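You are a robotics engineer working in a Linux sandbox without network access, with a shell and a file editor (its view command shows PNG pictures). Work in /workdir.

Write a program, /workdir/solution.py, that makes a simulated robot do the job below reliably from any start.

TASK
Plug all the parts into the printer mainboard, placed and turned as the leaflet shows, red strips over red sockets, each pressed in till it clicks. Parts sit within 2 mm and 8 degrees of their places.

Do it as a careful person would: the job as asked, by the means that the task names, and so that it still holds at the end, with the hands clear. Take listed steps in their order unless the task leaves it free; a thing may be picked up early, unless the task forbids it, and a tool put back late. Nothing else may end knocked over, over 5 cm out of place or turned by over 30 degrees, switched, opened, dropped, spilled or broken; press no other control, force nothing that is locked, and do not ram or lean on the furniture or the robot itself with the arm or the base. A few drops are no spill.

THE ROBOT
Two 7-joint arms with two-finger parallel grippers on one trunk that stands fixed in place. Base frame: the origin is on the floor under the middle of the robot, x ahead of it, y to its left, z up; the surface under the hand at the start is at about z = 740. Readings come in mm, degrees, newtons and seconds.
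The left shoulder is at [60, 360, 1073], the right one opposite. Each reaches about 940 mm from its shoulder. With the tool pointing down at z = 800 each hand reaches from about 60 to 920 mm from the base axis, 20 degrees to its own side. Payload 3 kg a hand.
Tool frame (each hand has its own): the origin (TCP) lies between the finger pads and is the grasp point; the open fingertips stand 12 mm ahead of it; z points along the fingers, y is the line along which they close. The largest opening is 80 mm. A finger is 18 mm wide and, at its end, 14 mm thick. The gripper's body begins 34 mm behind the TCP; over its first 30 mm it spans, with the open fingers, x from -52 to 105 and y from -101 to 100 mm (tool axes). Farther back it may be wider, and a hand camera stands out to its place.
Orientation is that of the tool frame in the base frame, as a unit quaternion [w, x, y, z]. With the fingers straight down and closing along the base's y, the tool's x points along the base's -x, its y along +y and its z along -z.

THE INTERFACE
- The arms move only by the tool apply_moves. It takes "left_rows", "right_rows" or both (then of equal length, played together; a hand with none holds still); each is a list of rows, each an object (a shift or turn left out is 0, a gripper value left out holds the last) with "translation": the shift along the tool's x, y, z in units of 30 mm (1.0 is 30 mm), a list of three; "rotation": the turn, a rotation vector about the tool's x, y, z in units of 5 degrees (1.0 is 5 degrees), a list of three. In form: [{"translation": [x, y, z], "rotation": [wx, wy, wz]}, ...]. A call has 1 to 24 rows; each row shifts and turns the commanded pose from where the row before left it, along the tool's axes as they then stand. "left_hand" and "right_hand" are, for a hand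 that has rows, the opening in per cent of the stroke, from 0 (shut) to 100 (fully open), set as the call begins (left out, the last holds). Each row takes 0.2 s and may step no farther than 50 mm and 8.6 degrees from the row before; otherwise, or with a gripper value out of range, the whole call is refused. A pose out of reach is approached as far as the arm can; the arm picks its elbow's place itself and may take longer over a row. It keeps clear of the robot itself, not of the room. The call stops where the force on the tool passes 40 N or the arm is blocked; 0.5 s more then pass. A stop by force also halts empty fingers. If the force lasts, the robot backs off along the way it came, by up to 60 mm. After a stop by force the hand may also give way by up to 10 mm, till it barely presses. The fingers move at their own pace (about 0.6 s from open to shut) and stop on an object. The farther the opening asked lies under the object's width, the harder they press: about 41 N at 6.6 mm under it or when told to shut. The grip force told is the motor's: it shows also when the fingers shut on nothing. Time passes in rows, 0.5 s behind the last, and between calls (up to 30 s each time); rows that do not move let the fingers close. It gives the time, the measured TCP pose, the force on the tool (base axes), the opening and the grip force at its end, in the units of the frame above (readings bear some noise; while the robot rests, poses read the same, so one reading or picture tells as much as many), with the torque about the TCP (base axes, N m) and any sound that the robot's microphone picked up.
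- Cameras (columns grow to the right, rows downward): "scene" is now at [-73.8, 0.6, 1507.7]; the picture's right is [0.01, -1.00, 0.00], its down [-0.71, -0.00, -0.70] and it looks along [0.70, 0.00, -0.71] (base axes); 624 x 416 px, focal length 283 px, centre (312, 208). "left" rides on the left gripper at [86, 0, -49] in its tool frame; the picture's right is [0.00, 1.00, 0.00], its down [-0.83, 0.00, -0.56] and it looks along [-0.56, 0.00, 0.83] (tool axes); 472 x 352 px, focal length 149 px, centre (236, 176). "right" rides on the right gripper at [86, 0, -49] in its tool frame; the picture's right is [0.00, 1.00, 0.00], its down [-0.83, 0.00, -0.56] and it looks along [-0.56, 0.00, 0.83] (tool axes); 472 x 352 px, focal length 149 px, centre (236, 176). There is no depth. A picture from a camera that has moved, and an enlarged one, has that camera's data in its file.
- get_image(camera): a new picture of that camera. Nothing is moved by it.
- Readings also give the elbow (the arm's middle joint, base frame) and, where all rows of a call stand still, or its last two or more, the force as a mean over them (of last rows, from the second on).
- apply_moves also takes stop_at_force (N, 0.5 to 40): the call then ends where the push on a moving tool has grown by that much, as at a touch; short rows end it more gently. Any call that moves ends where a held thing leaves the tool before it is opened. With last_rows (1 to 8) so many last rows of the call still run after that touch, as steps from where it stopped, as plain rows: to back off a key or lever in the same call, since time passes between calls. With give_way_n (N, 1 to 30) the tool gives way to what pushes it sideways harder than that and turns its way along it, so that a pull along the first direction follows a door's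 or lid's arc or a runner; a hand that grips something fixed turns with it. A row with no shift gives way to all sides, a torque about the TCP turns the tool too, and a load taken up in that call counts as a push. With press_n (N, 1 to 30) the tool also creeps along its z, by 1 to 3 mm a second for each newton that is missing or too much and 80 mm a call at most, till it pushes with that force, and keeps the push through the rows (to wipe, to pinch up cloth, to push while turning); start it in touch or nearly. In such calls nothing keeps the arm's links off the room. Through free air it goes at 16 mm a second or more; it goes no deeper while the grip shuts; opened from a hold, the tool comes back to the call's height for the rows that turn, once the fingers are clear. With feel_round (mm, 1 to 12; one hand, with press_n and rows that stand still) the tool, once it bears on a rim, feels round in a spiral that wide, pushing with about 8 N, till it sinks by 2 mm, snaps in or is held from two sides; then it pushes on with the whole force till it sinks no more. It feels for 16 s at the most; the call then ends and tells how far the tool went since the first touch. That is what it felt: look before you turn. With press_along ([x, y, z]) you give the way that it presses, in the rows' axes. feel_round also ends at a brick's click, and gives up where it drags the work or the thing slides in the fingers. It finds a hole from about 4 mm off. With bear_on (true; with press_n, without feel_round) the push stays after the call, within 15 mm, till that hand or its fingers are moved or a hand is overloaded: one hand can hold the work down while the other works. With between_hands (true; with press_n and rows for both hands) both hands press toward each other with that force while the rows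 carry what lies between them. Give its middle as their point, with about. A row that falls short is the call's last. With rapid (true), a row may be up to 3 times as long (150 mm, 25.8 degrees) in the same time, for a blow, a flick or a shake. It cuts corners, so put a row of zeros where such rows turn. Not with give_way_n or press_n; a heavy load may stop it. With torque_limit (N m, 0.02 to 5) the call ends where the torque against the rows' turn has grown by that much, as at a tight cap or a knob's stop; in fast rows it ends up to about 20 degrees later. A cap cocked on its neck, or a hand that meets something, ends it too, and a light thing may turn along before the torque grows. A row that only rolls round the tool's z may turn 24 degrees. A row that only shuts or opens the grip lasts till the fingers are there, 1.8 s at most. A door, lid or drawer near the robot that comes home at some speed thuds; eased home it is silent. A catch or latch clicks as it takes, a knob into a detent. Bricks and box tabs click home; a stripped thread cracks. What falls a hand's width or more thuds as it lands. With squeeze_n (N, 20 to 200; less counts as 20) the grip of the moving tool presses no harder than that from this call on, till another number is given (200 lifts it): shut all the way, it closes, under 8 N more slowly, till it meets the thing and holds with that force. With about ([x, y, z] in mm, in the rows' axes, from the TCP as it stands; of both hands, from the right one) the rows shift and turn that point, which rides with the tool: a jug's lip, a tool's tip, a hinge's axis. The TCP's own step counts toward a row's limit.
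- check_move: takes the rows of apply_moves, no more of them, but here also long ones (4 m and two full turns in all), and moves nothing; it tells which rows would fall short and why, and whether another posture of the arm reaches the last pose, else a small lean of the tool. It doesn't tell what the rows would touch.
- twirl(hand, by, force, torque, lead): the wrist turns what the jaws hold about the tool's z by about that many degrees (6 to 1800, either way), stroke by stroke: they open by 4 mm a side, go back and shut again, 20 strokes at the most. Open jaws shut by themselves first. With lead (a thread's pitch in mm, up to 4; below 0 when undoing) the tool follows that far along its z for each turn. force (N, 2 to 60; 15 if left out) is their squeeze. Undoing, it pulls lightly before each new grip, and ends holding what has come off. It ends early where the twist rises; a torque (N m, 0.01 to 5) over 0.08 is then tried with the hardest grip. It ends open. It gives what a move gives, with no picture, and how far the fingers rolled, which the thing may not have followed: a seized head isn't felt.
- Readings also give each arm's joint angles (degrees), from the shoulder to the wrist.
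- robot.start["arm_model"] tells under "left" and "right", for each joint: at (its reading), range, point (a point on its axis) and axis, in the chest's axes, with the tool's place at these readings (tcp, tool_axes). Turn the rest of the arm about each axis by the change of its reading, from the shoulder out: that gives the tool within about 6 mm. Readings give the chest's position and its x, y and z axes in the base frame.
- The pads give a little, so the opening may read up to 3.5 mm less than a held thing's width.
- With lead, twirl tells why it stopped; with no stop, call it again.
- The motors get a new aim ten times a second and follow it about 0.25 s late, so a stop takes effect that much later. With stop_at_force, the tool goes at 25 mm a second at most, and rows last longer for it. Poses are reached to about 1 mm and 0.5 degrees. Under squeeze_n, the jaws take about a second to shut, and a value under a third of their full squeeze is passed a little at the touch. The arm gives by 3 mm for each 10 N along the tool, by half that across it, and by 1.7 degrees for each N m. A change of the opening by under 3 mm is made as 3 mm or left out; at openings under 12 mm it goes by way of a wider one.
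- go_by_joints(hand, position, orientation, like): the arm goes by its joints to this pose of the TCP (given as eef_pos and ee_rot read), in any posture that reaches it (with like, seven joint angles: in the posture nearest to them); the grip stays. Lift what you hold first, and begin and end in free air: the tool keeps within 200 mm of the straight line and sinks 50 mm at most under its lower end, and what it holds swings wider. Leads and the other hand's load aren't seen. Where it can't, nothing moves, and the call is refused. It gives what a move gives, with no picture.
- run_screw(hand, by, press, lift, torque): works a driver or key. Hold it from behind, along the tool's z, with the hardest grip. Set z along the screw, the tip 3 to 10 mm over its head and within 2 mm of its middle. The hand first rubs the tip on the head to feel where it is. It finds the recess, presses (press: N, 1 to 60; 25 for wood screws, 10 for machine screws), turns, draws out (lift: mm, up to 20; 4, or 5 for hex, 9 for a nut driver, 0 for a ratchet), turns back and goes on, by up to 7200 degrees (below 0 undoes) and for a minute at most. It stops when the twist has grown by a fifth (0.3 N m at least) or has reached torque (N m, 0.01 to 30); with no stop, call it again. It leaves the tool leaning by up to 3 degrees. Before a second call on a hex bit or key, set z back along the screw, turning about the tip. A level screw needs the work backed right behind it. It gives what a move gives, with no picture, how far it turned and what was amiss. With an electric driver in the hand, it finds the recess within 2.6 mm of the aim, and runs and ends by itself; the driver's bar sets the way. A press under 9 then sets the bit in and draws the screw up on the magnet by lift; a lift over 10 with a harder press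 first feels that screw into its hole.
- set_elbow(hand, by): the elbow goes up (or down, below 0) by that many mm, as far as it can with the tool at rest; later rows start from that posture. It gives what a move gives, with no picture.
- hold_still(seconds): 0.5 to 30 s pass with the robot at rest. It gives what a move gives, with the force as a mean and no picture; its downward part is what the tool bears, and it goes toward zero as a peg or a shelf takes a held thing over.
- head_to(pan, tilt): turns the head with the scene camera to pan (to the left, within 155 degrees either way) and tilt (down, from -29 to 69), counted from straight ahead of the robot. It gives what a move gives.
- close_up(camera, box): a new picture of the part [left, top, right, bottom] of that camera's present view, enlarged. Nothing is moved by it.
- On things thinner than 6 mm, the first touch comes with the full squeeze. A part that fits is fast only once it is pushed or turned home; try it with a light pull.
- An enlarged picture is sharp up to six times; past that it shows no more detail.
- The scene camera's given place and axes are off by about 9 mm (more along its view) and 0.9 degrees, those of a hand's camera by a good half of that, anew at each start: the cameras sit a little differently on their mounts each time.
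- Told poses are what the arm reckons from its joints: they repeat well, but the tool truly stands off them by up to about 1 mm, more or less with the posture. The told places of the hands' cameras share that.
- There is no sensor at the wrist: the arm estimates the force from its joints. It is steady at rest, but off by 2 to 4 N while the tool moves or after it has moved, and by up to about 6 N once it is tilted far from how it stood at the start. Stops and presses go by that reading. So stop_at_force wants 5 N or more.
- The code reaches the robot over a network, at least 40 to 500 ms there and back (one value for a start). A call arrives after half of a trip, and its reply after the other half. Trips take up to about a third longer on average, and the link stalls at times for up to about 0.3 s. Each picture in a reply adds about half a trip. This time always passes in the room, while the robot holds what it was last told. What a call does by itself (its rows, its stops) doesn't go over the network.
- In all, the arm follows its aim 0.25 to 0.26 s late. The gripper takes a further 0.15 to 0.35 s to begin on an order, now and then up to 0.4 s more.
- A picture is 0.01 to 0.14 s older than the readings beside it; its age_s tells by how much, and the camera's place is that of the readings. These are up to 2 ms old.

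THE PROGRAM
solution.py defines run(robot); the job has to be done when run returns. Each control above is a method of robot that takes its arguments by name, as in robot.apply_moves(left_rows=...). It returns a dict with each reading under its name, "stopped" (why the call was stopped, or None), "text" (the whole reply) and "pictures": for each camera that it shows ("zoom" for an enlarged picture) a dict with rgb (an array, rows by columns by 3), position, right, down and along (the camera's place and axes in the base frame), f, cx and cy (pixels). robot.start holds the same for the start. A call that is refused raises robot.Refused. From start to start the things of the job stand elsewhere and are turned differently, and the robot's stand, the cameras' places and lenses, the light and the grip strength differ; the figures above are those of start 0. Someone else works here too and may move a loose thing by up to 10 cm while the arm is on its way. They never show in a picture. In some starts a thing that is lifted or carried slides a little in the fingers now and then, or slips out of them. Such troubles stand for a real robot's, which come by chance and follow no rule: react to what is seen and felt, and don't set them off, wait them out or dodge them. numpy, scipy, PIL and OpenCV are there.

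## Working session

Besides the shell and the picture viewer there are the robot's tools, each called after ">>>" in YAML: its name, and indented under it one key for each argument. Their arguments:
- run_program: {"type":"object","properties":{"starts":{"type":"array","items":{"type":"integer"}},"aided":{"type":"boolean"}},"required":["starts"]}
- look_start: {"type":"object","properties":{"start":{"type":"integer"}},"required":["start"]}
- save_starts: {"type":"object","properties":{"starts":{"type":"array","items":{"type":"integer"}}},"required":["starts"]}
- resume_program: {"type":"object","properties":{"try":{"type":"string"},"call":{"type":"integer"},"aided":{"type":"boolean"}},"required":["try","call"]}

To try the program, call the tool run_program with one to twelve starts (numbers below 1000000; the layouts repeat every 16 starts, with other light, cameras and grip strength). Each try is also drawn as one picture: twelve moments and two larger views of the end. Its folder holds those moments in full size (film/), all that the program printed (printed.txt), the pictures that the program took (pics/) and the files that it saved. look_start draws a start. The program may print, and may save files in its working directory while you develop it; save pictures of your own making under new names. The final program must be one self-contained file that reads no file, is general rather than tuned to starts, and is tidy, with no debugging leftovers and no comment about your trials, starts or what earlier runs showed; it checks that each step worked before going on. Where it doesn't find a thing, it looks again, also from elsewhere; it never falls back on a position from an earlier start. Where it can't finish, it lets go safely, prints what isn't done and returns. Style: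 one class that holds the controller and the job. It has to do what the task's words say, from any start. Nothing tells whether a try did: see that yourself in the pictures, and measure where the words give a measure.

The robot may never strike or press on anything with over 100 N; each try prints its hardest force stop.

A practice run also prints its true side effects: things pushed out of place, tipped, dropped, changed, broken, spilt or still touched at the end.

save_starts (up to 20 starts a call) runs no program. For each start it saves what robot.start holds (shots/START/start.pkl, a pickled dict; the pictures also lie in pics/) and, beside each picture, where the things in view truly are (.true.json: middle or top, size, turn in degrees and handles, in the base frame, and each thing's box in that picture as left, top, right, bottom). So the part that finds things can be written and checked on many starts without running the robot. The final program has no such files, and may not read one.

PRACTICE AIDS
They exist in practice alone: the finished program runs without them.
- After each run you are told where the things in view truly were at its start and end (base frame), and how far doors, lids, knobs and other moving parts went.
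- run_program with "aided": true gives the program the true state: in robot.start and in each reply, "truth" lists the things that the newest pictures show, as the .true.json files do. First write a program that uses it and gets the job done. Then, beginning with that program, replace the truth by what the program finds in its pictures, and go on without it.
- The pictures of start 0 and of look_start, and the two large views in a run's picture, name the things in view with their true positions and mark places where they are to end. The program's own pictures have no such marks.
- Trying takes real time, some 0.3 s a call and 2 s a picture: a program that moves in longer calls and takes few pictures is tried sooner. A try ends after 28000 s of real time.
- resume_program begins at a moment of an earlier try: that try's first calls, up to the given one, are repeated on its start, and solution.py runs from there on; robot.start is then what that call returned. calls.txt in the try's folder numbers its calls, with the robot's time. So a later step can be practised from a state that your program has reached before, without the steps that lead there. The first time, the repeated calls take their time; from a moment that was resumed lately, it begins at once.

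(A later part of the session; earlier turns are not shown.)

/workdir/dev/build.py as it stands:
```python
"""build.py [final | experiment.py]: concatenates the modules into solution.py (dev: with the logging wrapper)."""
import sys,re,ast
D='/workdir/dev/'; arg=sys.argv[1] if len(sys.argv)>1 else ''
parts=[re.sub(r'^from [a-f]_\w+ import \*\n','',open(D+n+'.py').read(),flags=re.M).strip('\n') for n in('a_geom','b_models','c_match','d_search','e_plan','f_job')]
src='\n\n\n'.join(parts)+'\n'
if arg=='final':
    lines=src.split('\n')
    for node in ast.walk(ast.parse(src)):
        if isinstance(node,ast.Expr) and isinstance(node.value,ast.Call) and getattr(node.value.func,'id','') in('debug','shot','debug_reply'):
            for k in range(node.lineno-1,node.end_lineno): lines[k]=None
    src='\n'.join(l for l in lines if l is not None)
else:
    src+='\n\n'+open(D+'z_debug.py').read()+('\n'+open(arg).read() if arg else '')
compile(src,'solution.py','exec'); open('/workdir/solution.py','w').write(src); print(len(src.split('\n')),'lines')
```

View /tmp/m.png

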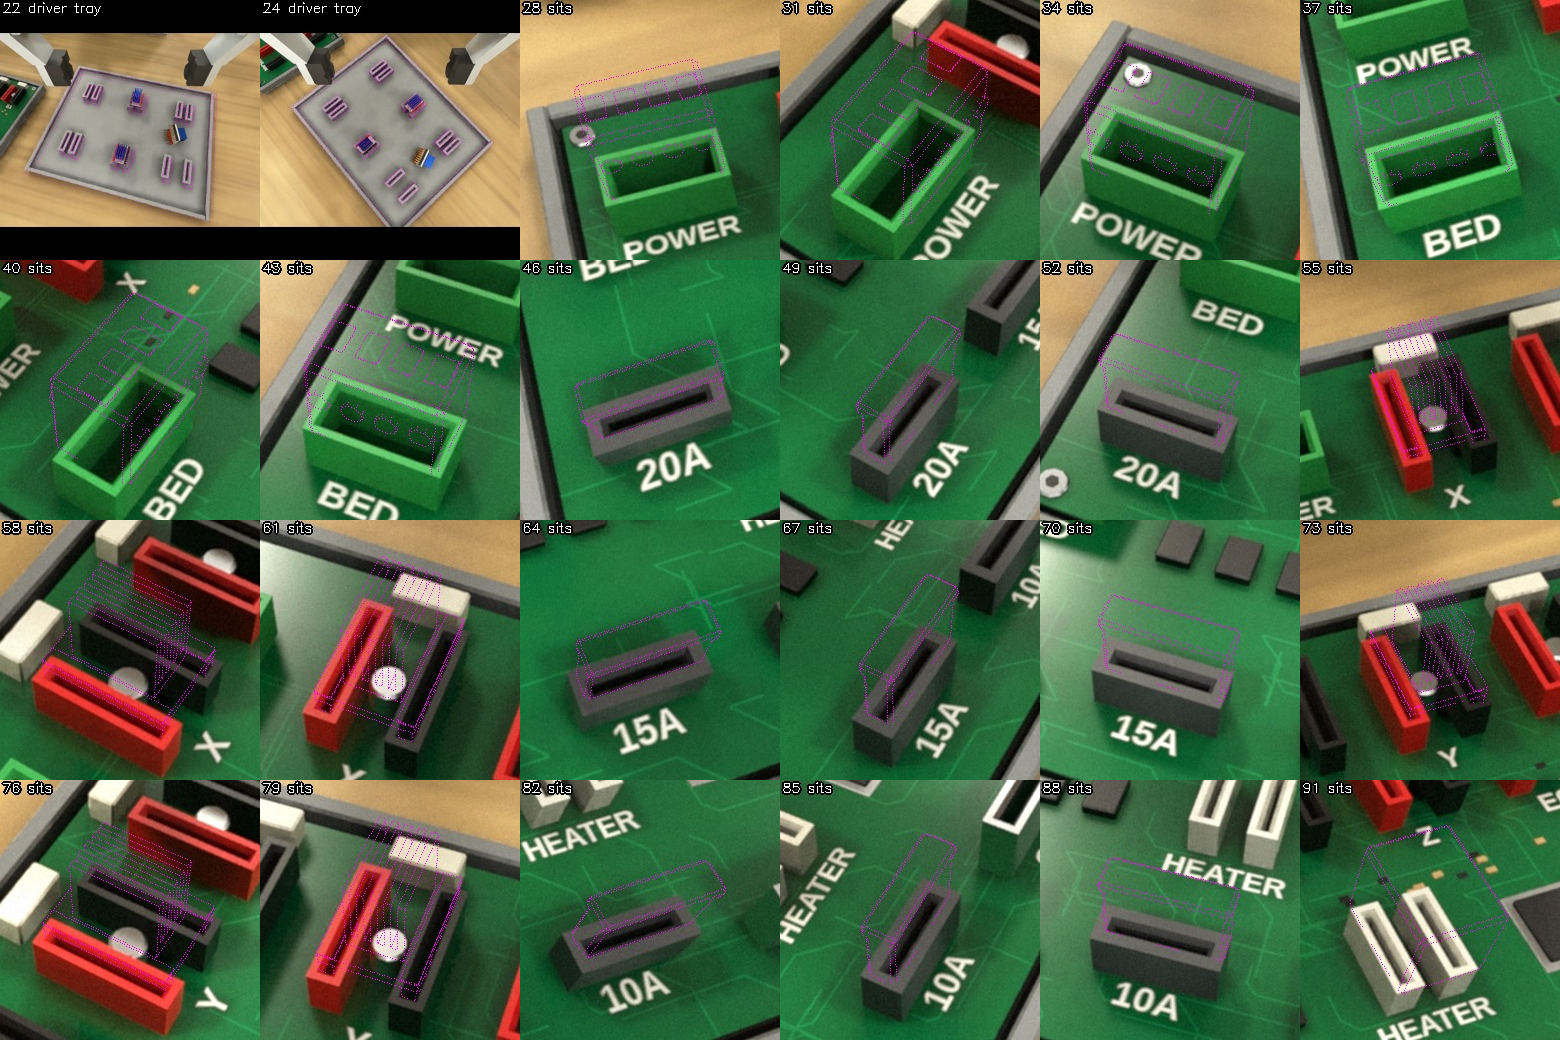

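```bash
cd /workdir && python3 dev/build.py && wc -l dev/*.py solution.py
```

```text
2007 lines
   130 dev/a_geom.py
   180 dev/b_models.py
    57 dev/base.py
    25 dev/brief.py
    14 dev/build.py
   185 dev/c_match.py
   294 dev/d_search.py
   250 dev/e_plan.py
     9 dev/edit.py
    14 dev/elb.py
    14 dev/evalplan.py
    45 dev/evalrec.py
    15 dev/exp_elbow.py
     8 dev/exp_empty.py
    20 dev/exp_side.py
   915 dev/f_job.py
    41 dev/fitboard.py
    40 dev/fitboard2.py
    47 dev/fitfinger.py
    13 dev/fitleaf.py
    65 dev/fitparts.py
    31 dev/fitrest.py
    41 dev/fittray.py
    15 dev/mkexp.py
    11 dev/mont.py
    19 dev/offline.py
    10 dev/pics.py
    18 dev/replay.py
     4 dev/shots.py
    14 dev/showrec.py
    15 dev/showtext.py
    10 dev/sits.py
    12 dev/t_black.py
    15 dev/t_card.py
    21 dev/t_held.py
    18 dev/t_place.py
    16 dev/t_plan.py
    24 dev/t_rec.py
     8 dev/t_sw.py
    16 dev/textset.py
    86 dev/tools.py
    46 dev/z_debug.py
  2006 solution.py
  4837 total
```

```bash
cd /workdir && cat dev/f_job.py | head -520
```

```text
from e_plan import *
# ---------------------------------------------------------------- the robot and its job

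AIM_OFFSETS = ((0, 0), (0, 0), (1, 0), (-1, 0), (0, 1), (0, -1))
EMPTY = 0.6  # shut fingers that read less than this hold nothing
LIGHT_PUSH, FIRM_PUSH, FULL_PUSH = 14.0, 27.0, 35.0


class Assembly:
    """Finds the board and the parts, and plugs them in with both arms.

    A step that goes wrong raises RuntimeError; the job then backs off, looks at the table anew and goes on.
    """

    def __init__(self, robot):
        self.robot = robot
        self.now = robot.start
        self.aim = {hand: self.tool(hand) for hand in HANDS}
        self.mount = {hand: MOUNT for hand in HANDS}
        self.held = {hand: None for hand in HANDS}
        self.calibrated = set()
        scene = robot.start["pictures"]["scene"]
        self.table = table_edges(make_view(scene, told_camera(scene)))
        self.fixtures, self.fixtures_known = {}, False
        self.loose, self.hints = [], []
        self.seated, self.doubted = {}, set()
        self.failed_poses = []
        self.setbacks, self.clear = 0, True
        self.clicked = False

    # ------------------------------------------------------------ what is known

    def tool(self, hand):
        w, x, y, z = self.now[f"{hand}_ee_rot"]
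        return pose(self.now[f"{hand}_eef_pos"], Rotation.from_quat([x, y, z, w]).as_matrix())

    def opening(self, hand):
        return self.now[f"{hand}_grip_width"]

    def force(self, hand):
        return np.array(self.now[f"{hand}_wrist_force"])

    def load(self, hand):
        """How far something held may stand out beyond the fingertips."""
        return 20.0 if self.held[hand] else 0.0

    def seat(self, step, way=0):
        return self.fixtures[BOARD.name].pose @ shift(*STEPS[step][1]) @ turn(z=way)

    def open_steps(self, kind):
        return [step for step, (own, _) in enumerate(STEPS) if own is kind and step not in self.seated]

    def wanted(self):
        """The kinds of part of which not all are found."""
        known = self.loose + [held for held in self.held.values() if held]
        return [kind for kind in KINDS if sum(part.kind is kind for part in known) < len(self.open_steps(kind))]

    def expect(self, kind, point):
        """Notes where to look first for a part that is out of sight."""
        self.hints += [(kind, colour, point) for colour in kind.colours[::-1]]

    def over(self, name, points, margin=0.0):
        """Whether any of the points lies over this fixture."""
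        local = apply(inverse(self.fixtures[name].pose), np.atleast_2d(points))
        return bool(np.all(np.abs(local[:, :2]) < self.fixtures[name].kind.half + margin, 1).any())

    def things(self):
        plugged = [Record(kind=STEPS[step][0], pose=self.seat(step, way)) for step, way in self.seated.items()]
        return list(self.fixtures.values()) + self.loose + plugged

    def carried(self):
        return [Record(kind=held.kind, pose=self.tool(hand) @ held.pose) for hand, held in self.held.items() if held]

    def obstacles(self, near=None, but=None):
        """Points on all that stands on the table: dense ones round a place, sparse ones elsewhere."""
        points = np.vstack([NOWHERE] + [
            apply(thing.pose, thing.kind.cloud[::1 if thing.kind.name in self.fixtures else 3])
            for thing in self.things() if thing is not but])
        sparse = (np.arange(len(points)) % 23 == 0) | ((points[:, 2] > TABLE + 50) & (np.arange(len(points)) % 3 == 0))
        if near is None:
            return points[sparse & (points[:, 2] > TABLE + 8)]
        distance = norm((points - near)[:, :2])
        return points[(points[:, 2] > TABLE + 3) & ((distance < 42) | (sparse & (distance < 220)))]

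    # ------------------------------------------------------------ moving

    def play(self, paths, openings=None, **options):
        """Leads the hands through their poses, one to a row; tells whether that ran to its end."""
        count = max(map(len, paths.values()))
        for first in range(0, count, 24):
            arguments = {f"{hand}_hand": float(np.clip(width / 0.8, 0, 100)) for hand, width in (openings or {}).items()}
            for hand, path in paths.items():
                rows = arguments[f"{hand}_rows"] = []
                for k in range(first, min(first + 24, count)):
                    goal = path[min(k, len(path) - 1)]
                    step, self.aim[hand] = inverse(self.aim[hand]) @ goal, goal
                    rows.append({"translation": list(step[:3, 3] / 30), "rotation": list(rotvec(step) / 5)})
            self.now = self.robot.apply_moves(**arguments, **options)
            self.listen()
            debug_reply(self.now)
            if self.now["stopped"]:
                self.aim.update({hand: self.tool(hand) for hand in paths})
                return False
        return True

    def listen(self):
        """Notes a part that clicks home; when one pops out, all those near a hand are in doubt."""
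        heard = self.now.get("heard") or ""
        self.clicked |= "snap" in heard or "click" in heard
        if "pop" in heard:
            self.clicked = False
            self.doubted |= {step for step in self.seated for hand in HANDS
                             if norm((self.seat(step) - self.tool(hand))[:2, 3]) < 55}

    def move(self, hand, goal, step=45.0, **options):
        return self.play({hand: line(self.aim[hand], goal, step) + [goal]}, **options)

    def hone(self, hand, goal, tolerance=0.3):
        """In free air, corrects the tool's pose till it reads the goal."""
        for enough in (tolerance, tolerance, tolerance, 0.7, 1.0, 1.5, 2.0):
            self.aim[hand] = self.tool(hand)
            if close(self.tool(hand), goal, enough, 2 * enough):
                return
            self.move(hand, goal, 10.0)
        raise RuntimeError("an arm can't reach its goal")

    def grip(self, hand, width):
        """Opens or shuts the fingers, and waits till they stand."""
        self.play({hand: [self.aim[hand]]}, {hand: width})
        for _ in range(4):
            before = self.opening(hand)
            self.play({hand: [self.aim[hand]]})
            if abs(self.opening(hand) - before) < 0.4:
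                break

    def route(self, hand, goal):
        """A way to the goal over and past all things, on which the wrist turns the way that it can."""
        start, points, boxes = self.aim[hand], self.obstacles(), gripper_boxes(0, 80, self.load(hand))
        roll = posture(hand, goal)[0] - posture(hand, start)[0]
        options = []
        for height, back in ((0, 0), (90, 0), (120, 0), (120, 50), (150, 100), (200, 170)):
            up, over = (shift(x=-back, z=max(TABLE + height - T[2, 3], 0)) @ T for T in (start, goal))
            room = min(headroom(T, boxes, points, 8, CEILING - 8) for T in [up] + line(up, over, 20.0, roll))
            options.append((room, up, over))
            if room > 5:
                break
        _, up, over = max(options, key=lambda option: option[0])
        rise, sink = (line(A, B) if apart(A, B)[0] > 0.1 else [] for A, B in ((start, up), (over, goal)))
        return rise + line(up, over, roll=roll) + sink + [goal]

    def raise_elbow(self, hand):
        """Takes an elbow that has swung to the side back up, where the arm has most room."""
        flange = apply(self.tool(hand), (0, 0, -207)) - shoulder(hand)
        outward = SIDE[hand] * unit(np.cross([0, 0, 1], flange))
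        if not -60 < (self.now[f"{hand}_elbow"] - shoulder(hand)) @ outward < 110:
            self.now = self.robot.set_elbow(hand=hand, by=400)
            debug("elbow", hand, (self.now[f"{hand}_elbow"] - shoulder(hand)) @ outward, self.now["stopped"])

    def travel(self, opening=None, tolerance=4.0, **goals):
        """Takes hands through free air to their goals; empty ones take on the opening."""
        for _ in range(3):
            self.aim.update({hand: self.tool(hand) for hand in goals})
            openings = {hand: opening for hand in goals if opening and not self.held[hand]}
            if not self.play({hand: self.route(hand, goal) for hand, goal in goals.items()}, openings):
                raise RuntimeError(f"a move was stopped: {self.now['stopped']}")
            if any(apart(self.tool(hand), goal)[0] > 4 for hand, goal in goals.items()):
                self.play({hand: [goal] * 2 for hand, goal in goals.items()})
            for hand in goals:
                self.raise_elbow(hand)
            goals = {hand: goal for hand, goal in goals.items() if not close(self.tool(hand), goal, 4, 2)}
            if not goals:
                return
            debug("short", [(hand, apart(self.tool(hand), goal), self.now[f"{hand}_joint angles"]) for hand, goal in goals.items()])
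        self.aim.update({hand: self.tool(hand) for hand in goals})
        if not all(close(self.tool(hand), goal, tolerance, tolerance / 2) for hand, goal in goals.items()):
            raise RuntimeError("an arm can't reach its goal")

    def park(self, hand):
        """Takes an empty hand out to its own side."""
        parking = pose((540, 520 * SIDE[hand], TABLE + 170)) @ turn(z=30 * SIDE[hand]) @ DOWN
        if apart(self.aim[hand], parking)[0] > 20 and not self.held[hand]:
            self.travel(tolerance=80.0, **{hand: parking})

    def park_both(self):
        for hand in sorted(HANDS, key=lambda hand: -SIDE[hand] * self.tool(hand)[1, 3]):
            self.park(hand)

    def bring(self, hand, goal, opening=80.0):
        """Takes one hand to the goal, with the other one out of its way."""
        self.park(OTHER[hand])
        self.travel(opening, **{hand: goal})

    def approach(self, hand, goal):
        """The last of the way to a goal, slowly and by feel; gives how far short of it the hand ends."""
        before, last = goal @ shift(z=-20), goal @ shift(z=-4)
        if self.move(hand, before, 5.0, stop_at_force=8):
            self.hone(hand, before)
            self.play({hand: line(self.aim[hand], last, 4.0) + line(last, goal, 1.3) + [goal]}, stop_at_force=7)
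        debug("approached", (inverse(goal) @ self.tool(hand))[:3, 3])
        return apart(self.tool(hand), goal)[0]

    def withdraw(self, hand):
        """Draws a hand back along its fingers till it is above all things."""
        clear = self.aim[hand] @ shift(z=-12)
        goal = hovering(self.aim[hand], self.load(hand))
        if not self.play({hand: line(self.aim[hand], clear, 6.0) + line(clear, goal, 20.0) + [goal]}):
            raise RuntimeError(f"a move was stopped: {self.now['stopped']}")

    # ------------------------------------------------------------ looking

    def look(self, hand, point=None, size=60.0):
        """A picture of a hand's camera, enlarged to show that many mm round the point."""
        left, top, right, bottom = 0, 0, 472, 352
        if point is not None:
            x, y, depth = apply(inverse(self.tool(hand) @ self.mount[hand]), point)
            focal = self.robot.start["pictures"][hand]["f"]
            half = np.array([236, 176]) * np.clip(focal * size / max(depth, 1) / 352, 1 / 6, 1)
            middle = np.clip(np.array([236, 176]) + focal * np.array([x, y]) / max(depth, 1), half, [472, 352] - half)
            (left, top), (right, bottom) = middle - half, middle + half
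        picture = self.robot.close_up(camera=hand, box=[float(v) for v in (left, top, right, bottom)])["pictures"]["zoom"]
        tool = pose(self.tool(hand)[:3, 3], (told_camera(picture) @ inverse(MOUNT))[:3, :3])
        view = make_view(picture, tool @ self.mount[hand], self.fixtures[BOARD.name].pose if self.fixtures_known else None)
        view.tool, view.fingers = tool, (make_shape(finger_solids(self.opening(hand))), tool)
        return view

    def covers(self, views, near, but=None):
        """The shapes that may hide something near a point in these views."""
        reach = {thing.kind.name: 170 for thing in self.fixtures.values()}
        return [(thing.kind.shape, thing.pose) for thing in self.things() if thing is not but
                and norm(thing.pose[:3, 3] - near) < reach.get(thing.kind.name, 50)] + [views[-1].fingers]

    def viewpoint(self, hand, point, distance, slant, yaw):
        """A free pose, as near as may be to the one asked, from which the camera looks at the point."""
        points, boxes, options = self.obstacles(), gripper_boxes(0, 80, self.load(hand)), []
        azimuth = heading(point - shoulder(hand))
        for farther, flatter, turned in itertools.product((1, 1.2, 1.45, 1.8), (0, 12, 24, 36), (0, -20, 20, -40, 40)):
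            T = turn(z=azimuth + yaw + turned) @ turn(y=34 - slant - flatter) @ DOWN
            camera = T @ self.mount[hand]
            T[:3, 3] = point - distance * farther * camera[:3, 2] - camera[:3, 3]
            options.append((60 * (farther - 1) + flatter + 0.4 * abs(turned), T))
        for _, T in sorted(options, key=lambda option: option[0]):
            if slack(hand, T) > 3 and headroom(T, boxes, points, 12, CEILING - 10) > 10:
                return T
        return pose((*(shoulder(hand) + 480 * unit((point - shoulder(hand)) * [1, 1, 0]))[:2], TABLE + 300)) @ turn(z=azimuth) @ DOWN

    def look_from(self, hand, point, distance, slant, yaw, size):
        self.bring(hand, self.viewpoint(hand, point, distance, slant, yaw))
        return self.look(hand, point, size)

    def variation(self):
        """A number from -1 to 1 that changes with each setback, so that a second look is from elsewhere."""
        return np.sin(2.2 * self.setbacks)

    def calibrate_on_fingers(self, hand):
        """Finds where the camera sits on the hand, from the picture of the hand's own fingers."""
        view = self.look(hand, self.tool(hand)[:3, 3], 125.0)
        shape, tool = view.fingers
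        steps = np.arange(-18, 19, 3.0)
        poses = np.array([tool @ shift(*step) for step in itertools.product(steps, steps, steps)])
        scores = colour_scores(shape, poses, [view], 1.0)
        fits = []
        for _ in range(6):
            T = poses[np.argmax(scores)]
            scores[norm(poses[:, :3, 3] - T[:3, 3]) < 5] = -np.inf
            fits.append(fit(shape, T, [view], (5, 5, 3, 3, 2, 2, 1, 1), prior=(T, [30, 30, 30, 0.3, 0.1, 0.3])))
        found = max(fits, key=lambda found: found.share)
        debug("fingers", hand, found.share, (inverse(tool) @ found.pose)[:3, 3], rotvec(inverse(tool) @ found.pose))
        if found.share < 0.35:
            raise RuntimeError(f"the {hand} camera doesn't make out its fingers")
        self.mount[hand] = inverse(found.pose) @ view.camera

    def calibrate_on_board(self, hand):
        """Turns the camera's mount about the fingers till the board is seen level."""
        board = self.fixtures[BOARD.name]
        tool = self.locate(board, hand, play=5.0).tool
        level = turn(*tool[:3, :3].T @ np.degrees(np.cross(board.pose[:3, 2], [0, 0, 1])))
        self.mount[hand] = level @ self.mount[hand]
< truncated lines 278-283 >
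... reach; tells which share of its edges is found."""
        starts = [thing.pose]
        if reach:
            yaws = heading(thing.pose[:, 0]) + np.arange(-20, 21, 10)
            T = search_standing(thing.kind, views[-1:], thing.pose[:3, 3], reach, yaws)[0]
            starts += [T @ shift(x, y) for x, y in ((0, 0), (4, 0), (-4, 0), (0, 4), (0, -4))]
        before, fits = thing.pose, []
        for thing.pose in starts:
            others = [(other.kind.shape, other.pose) for other in self.things() + self.carried()
                      if other.kind.name not in self.fixtures and norm((other.pose - thing.pose)[:2, 3]) < 120]
            scales = (4, 4, 3, 2, 2, 1, 1) if reach else (3, 2, 2, 1, 1)
            fits.append(fit_standing(thing.kind, thing.pose, views, scales, others + [views[-1].fingers], play))
        found = max(fits, key=lambda found: found.share)
        thing.pose = found.pose if found.share > 0.3 else before
        debug("refit", thing.kind.name, found.share, [round(f.share, 2) for f in fits], (inverse(before) @ found.pose)[:3, 3], rotvec(inverse(before) @ found.pose))
        return found.share

    def locate(self, thing, hand, play=0.7):
        """Fits a fixture in a picture of its own, from another side if need be; gives that picture."""
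        middle, distance, slant = ((0, 60, 100), 340, 42) if thing.kind is LEAFLET else ((0, 0, 0), 200, 24)
        for flatter, yaw, enough in ((0, 0, 0.45), (-14, 35, 0.4), (12, -35, 0.35)):
            point = apply(thing.pose, middle)
            view = self.look_from(hand, point, distance, slant + flatter, yaw + 20 * self.variation(), 1.25 * distance)
            share = self.refit(thing, [view], 120, play)
            shot(thing.kind.name, thing.kind.shape, thing.pose, [view], [view.fingers])
            if share > enough and norm(apply(thing.pose, middle) - point) < 35:
                return view
        raise RuntimeError(f"the {thing.kind.name} isn't found")

    def find_fixtures(self):
        """Finds the board, the leaflet and the trays: roughly from high up, then each from near by."""
        sideways = 30 + 60 * self.variation()
        if len(self.calibrated) < len(HANDS):
            self.travel(50.0, **{hand: pose((480, 150 * SIDE[hand] + sideways, TABLE + 290)) @ DOWN for hand in HANDS})
            for hand in set(HANDS) - self.calibrated:
                self.calibrate_on_fingers(hand)
        self.travel(80.0, **{hand: pose((540, 150 * SIDE[hand] + sideways, TABLE + 330)) @ turn(y=-12) @ DOWN
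                             for hand in HANDS})
        views = [self.look(hand, (680, 30 + 100 * SIDE[hand], TABLE), 640.0) for hand in HANDS]
        yaws = np.arange(-130, -49, 10)
        board = search_standing(BOARD, views, (650, 30), 400, yaws)[0]
        before, self.fixtures = self.fixtures, {BOARD.name: Record(kind=BOARD, pose=board)}
        for kind, offset in ((LEAFLET, (0, 190)), (FUSE_TRAY, (-240, 0)), (DRIVER_TRAY, (240, 0))):
            T = search_standing(kind, views, apply(board, (*offset, 0)), 180, yaws)[0]
            self.fixtures[kind.name] = Record(kind=kind, pose=T)
        debug("rough", [(t.pose[:2, 3].round(), round(heading(t.pose[:, 0]))) for t in self.fixtures.values()])
        for hand in HANDS[::-1]:
            if hand not in self.calibrated:
                self.calibrate_on_board(hand)
        for thing in self.fixtures.values():
            if thing.kind is not BOARD or before:
                self.locate(thing, "right" if thing.kind is DRIVER_TRAY else "left")
            old = before.get(thing.kind.name, thing)
            if not close(old.pose, thing.pose, 6, 3):
                self.loose = [part for part in self.loose if norm((part.pose - old.pose)[:2, 3]) > 130]
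        debug("fixtures", [(t.pose[:3, 3].round(1), round(heading(t.pose[:, 0]), 1)) for t in self.fixtures.values()])
        self.fixtures_known = True

    def scan(self):
        """Looks at the table from above, piece by piece; gives the patches of colour that may be missing parts."""
        table, spots = self.table, []
        colours = {colour for kind in self.wanted() for colour in kind.colours}
        rows = [table.near + 150, table.near + 380, min(table.near + 590, 880)]
        for y, xs in ((-410, rows), (-140, rows[::-1]), (140, rows), (410, rows[::-1])):
            hand = "left" if y > 0 else "right"
            for x in xs:
                point = np.array([x, y + (table.left + table.right) / 2, TABLE]) + np.array([40, 60, 0]) * self.variation()
                yaw = 40 * self.variation() - heading(point - shoulder(hand))
                view = self.look_from(hand, point, 300, 16, yaw, 340.0)
                spots += [spot for colour in colours for spot in colour_spots(view, colour, self.things())]
        return [spot for spot in spots
                if spot.point[0] > table.near - 20 and table.right - 20 < spot.point[1] < table.left + 20
                and min(norm((spot.point - shoulder(hand))[:2]) for hand in HANDS) < 960]

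    def identify(self, colour, point, views):
        """The best fit, round the point, of each missing kind of part that has this colour."""
        others, found = self.covers(views, point), []
        for kind in self.wanted():
            if colour in kind.colours:
                guesses = search(kind, colour, point, views, 8)
                guesses += [thing.pose @ shift(*at) @ turn(z=yaw) for thing in self.fixtures.values() for yaw in (0, 180)
                            for own, at in thing.kind.holders if own is kind and norm(apply(thing.pose, at) - point) < 22]
                found.append(recognise(kind, guesses, views, others))
        return found

    def inspect(self, colour, point):
        """Looks closely at a patch of colour from two sides, and notes which part lies there and how."""
        hand, spots, views = nearer_hand(point), [], []
        for yaw in (-35, 35) if posture(hand, self.aim[hand])[0] + 45 * SIDE[hand] > 0 else (35, -35):
            views.append(self.look_from(hand, point, 135, 34, yaw + 30 * self.variation(), 66.0))
            seen = colour_spots(views[-1], colour, self.things())
            if seen:
                spots.append(max(seen, key=lambda spot: spot.area / (1 + (norm(spot.point - point) / 12) ** 2)))
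                point = crossing(spots)
        found = self.identify(colour, point, views) if spots else []
        debug("inspect", colour, point, [(f.kind.name, round(f.share, 2), round(f.merit)) for f in found])
        part = max(found, key=lambda part: part.merit, default=None)
        if part and part.share > 0.42 and part.merit > 55:
            shot("inspect", part.kind.shape, part.pose, views, self.covers(views, point))
            part.pose = settled(part, self.fixtures.values())
            self.loose = [other for other in self.loose if norm(middle_of(other) - middle_of(part)) > 8] + [part]
            debug("  ->", part.kind.name, middle_of(part), np.degrees(np.arccos(part.pose[2, 2].clip(-1, 1))))

    def find_parts(self):
        """Looks for the missing parts: first where they were last, then all over the table."""
        if self.seated:
            self.locate(self.fixtures[BOARD.name], "left")
        while self.hints:
            kind, colour, point = self.hints.pop()
            if any(kind is missing for missing in self.wanted()):
                self.inspect(colour, point)
        spots = self.scan() if self.wanted() else []

        def explained(spot):
            return any(norm(np.cross(middle_of(part) - spot.eye, spot.ray)) < 15
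                       and (spot.colour in part.kind.colours + ["gold", "black"] or spot.area < 70)
                       for part in self.loose)

        def effort(spot):
            hand = nearer_hand(spot.point)
            doubtful = (spot.area < 70) + {
                "gold": 1.5, "green": self.over(BOARD.name, spot.point),
                "black": 1 + any(self.over(name, spot.point, 20) for name in self.fixtures)}.get(spot.colour, 0)
            return (norm(spot.point - self.aim[hand][:3, 3]) + 3000 * doubtful
                    + 600 * (spot.colour == "red") + 1500 * (hand == "right"))

        while True:
            spots = [spot for spot in spots
                     if any(spot.colour in kind.colours for kind in self.wanted()) and not explained(spot)]
            if not spots:
                return
            spot = min(spots, key=effort)
            spots = [other for other in spots if other.colour != spot.colour or norm(other.point - spot.point) > 12]
            self.inspect(spot.colour, spot.point)

    def look_again(self, hand, part, earlier=()):
        """Fits a part anew from where the hand stands, and gives the picture; it has to be about where it was."""
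        middle = middle_of(part)
        views = [*earlier, self.look(hand, middle, 50.0)]
        others = self.covers(views, middle, part) + [
            (make_shape(finger_solids(self.opening(giver))), part.pose @ inverse(held.pose))
            for giver, held in self.held.items() if held]
        guesses = [part.pose]
        if not earlier:
            guesses.append(climb(part.kind.shape, part.pose, views, [2, 2, 0.5, 0, 0, 2], 0.4)[0])
            guesses += [shift(x, y) @ part.pose for x, y in ((2, 0), (-2, 0), (0, 2), (0, -2))]
        prior = (part.pose, [2, 2, 2, 1, 1, 1] if self.carried() else [3, 3, 0.3, 0.5, 0.5, 2])
        found = best_of(rate(part.kind, T, views, (3, 2, 2, 1, 1), others, prior) for T in guesses)
        debug("again", part.kind.name, found.share, found.colours, (found.pose - part.pose)[:3, 3], rotvec(found.pose @ inverse(part.pose)))
        shot("again", part.kind.shape, found.pose, views[-1:], others)
        if found.share < (0.24 if earlier else 0.34) or not close(found.pose, part.pose, 7, 12):
            raise RuntimeError(f"the {part.kind.name} isn't where it was")
        part.pose = found.pose if found.share > 0.34 else part.pose
        return views[-1]

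    def look_at_held(self, hand):
        held = self.held[hand]
        if self.opening(hand) < EMPTY:
            raise RuntimeError(f"the {held.kind.name} has left the {hand} hand")
        return self.look(hand, apply(self.tool(hand) @ held.pose, held.kind.middle), 50.0)

    def fit_in_hand(self, hand, views, guesses=None):
        """Fits the held part anew in its own hand's picture, and maybe in one from the side.

        A single picture tells little along its line of sight, so that is left alone unless the part has slid.
        A thin part shows its own hand no more than an edge.
        """
        if len(views) == 1 and self.opening(hand) < 6:
            return
        held, inward = self.held[hand], inverse(views[0].tool)
        others = self.covers(views[:1], views[0].tool[:3, 3])
        found = fit_held(held.kind, guesses or [held.pose],
                         [Record(**{**vars(view), "camera": inward @ view.camera}) for view in views],
                         [(shape, inward @ T) for shape, T in others])
        sight_line = unit(middle_of(held) - self.mount[hand][:3, 3])
        moved = middle_of(found) - middle_of(held)
        debug("in hand", len(views), held.kind.name, found.share, self.opening(hand), moved, rotvec(found.pose @ inverse(held.pose)), "along", moved @ sight_line)
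        shot("in hand", held.kind.shape, views[0].tool @ found.pose, views, others)
        held.sure = found.share > 0.36
        if held.sure:
            slid = norm(np.cross(moved, sight_line)) > 1.3 or apart(found.pose, held.pose)[1] > 5
            held.pose = found.pose if slid or views[1:] else shift(*-(moved @ sight_line) * sight_line) @ found.pose

    def look_in_hand(self, hand, guesses=None):
        self.fit_in_hand(hand, [self.look_at_held(hand)], guesses)

    # ------------------------------------------------------------ planning

    def best_seat(self, hand, kind, grip):
        """Which open step a hand with this grip does best, which way round, and with how much slack."""
        spare, step, way = max((min(reach(hand, self.seat(step, way) @ grip), 20), -step, way)
                               for step in self.open_steps(kind) for way in kind.ways)
        return Record(spare=spare, step=-step, way=way)

    def can_plug(self, hand, seat):
        """Whether the part sits so in the hand that the hand has room to put it well into its socket."""
        held = self.held[hand]
        T = self.seat(seat.step, seat.way) @ shift(z=0.45 * held.kind.pins) @ inverse(held.pose)
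        boxes = gripper_boxes(self.opening(hand) + 1, self.opening(hand) + 5)
        return seat.spare > 0 and T[2, 2] < -0.85 and headroom(T, boxes, self.obstacles(T[:3, 3]), 0.3) > 0.3

    def grasps(self, part, grips, points, give=0.9):
        """The grasps, each with its hand, that the arms reach and the surroundings allow; the best first."""
        found = []
        for grip in grips:
            T = part.pose @ grip
            hands = [hand for hand in HANDS if T[2, 2] < -0.6 and reach(hand, T) > -10]
            grasp = make_grasp(part, grip, points, give) if hands else None
            for hand in hands if grasp else ():
                T = part.pose @ grasp.tool
                spare = reach(hand, T)
                failures = sum(close(T, U, 10, 20) for U in self.failed_poses)
                merit = (grasp.merit + min(spare, 15) / 10 + 8 * (-T[2, 2] - 1) + min(SIDE[hand] * T[1, 3], 0) / 150
                         - 3 * failures)
                if spare > 0:
                    found.append(Record(**{**vars(grasp), "hand": hand, "part": part, "merit": merit, "interim": False}))
        return sorted(found, key=lambda grasp: -grasp.merit)

    def best_taking(self, giver, kind, held, width):
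        """The best top grip for the other hand to take a part that is held so, and to plug it in; if any."""
        options, point = [], np.array([max(self.table.near + 230, 470), 0, TABLE + 105])
        for top in top_grips(kind):
            spare = self.best_seat(OTHER[giver], kind, top).spare
            grasp = taking_grasp(kind, held, width, top) if spare > 0 else None
            if grasp and grasp.merit > 6:
                place, room = handover_pose(giver, held, top, point, self.failed_poses)
                if room > 0:
                    options.append(Record(top=top, place=place, merit=grasp.merit - 11.5 + min(spare, room, 15) / 10))
        return max(options, key=lambda option: option.merit, default=None)

    def way_to_plug(self, part, points):
        """The best grasp from which a part gets into the board, with that hand or passed to the other; if any."""
        kind, best = part.kind, None
        for grasp in self.grasps(part, top_grips(kind), points):
            spare = self.best_seat(grasp.hand, kind, grasp.tool).spare
            grasp.merit += 3 + min(spare, 15) / 10
            if spare > 0 and (best is None or grasp.merit > best.merit):
                best = grasp
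```

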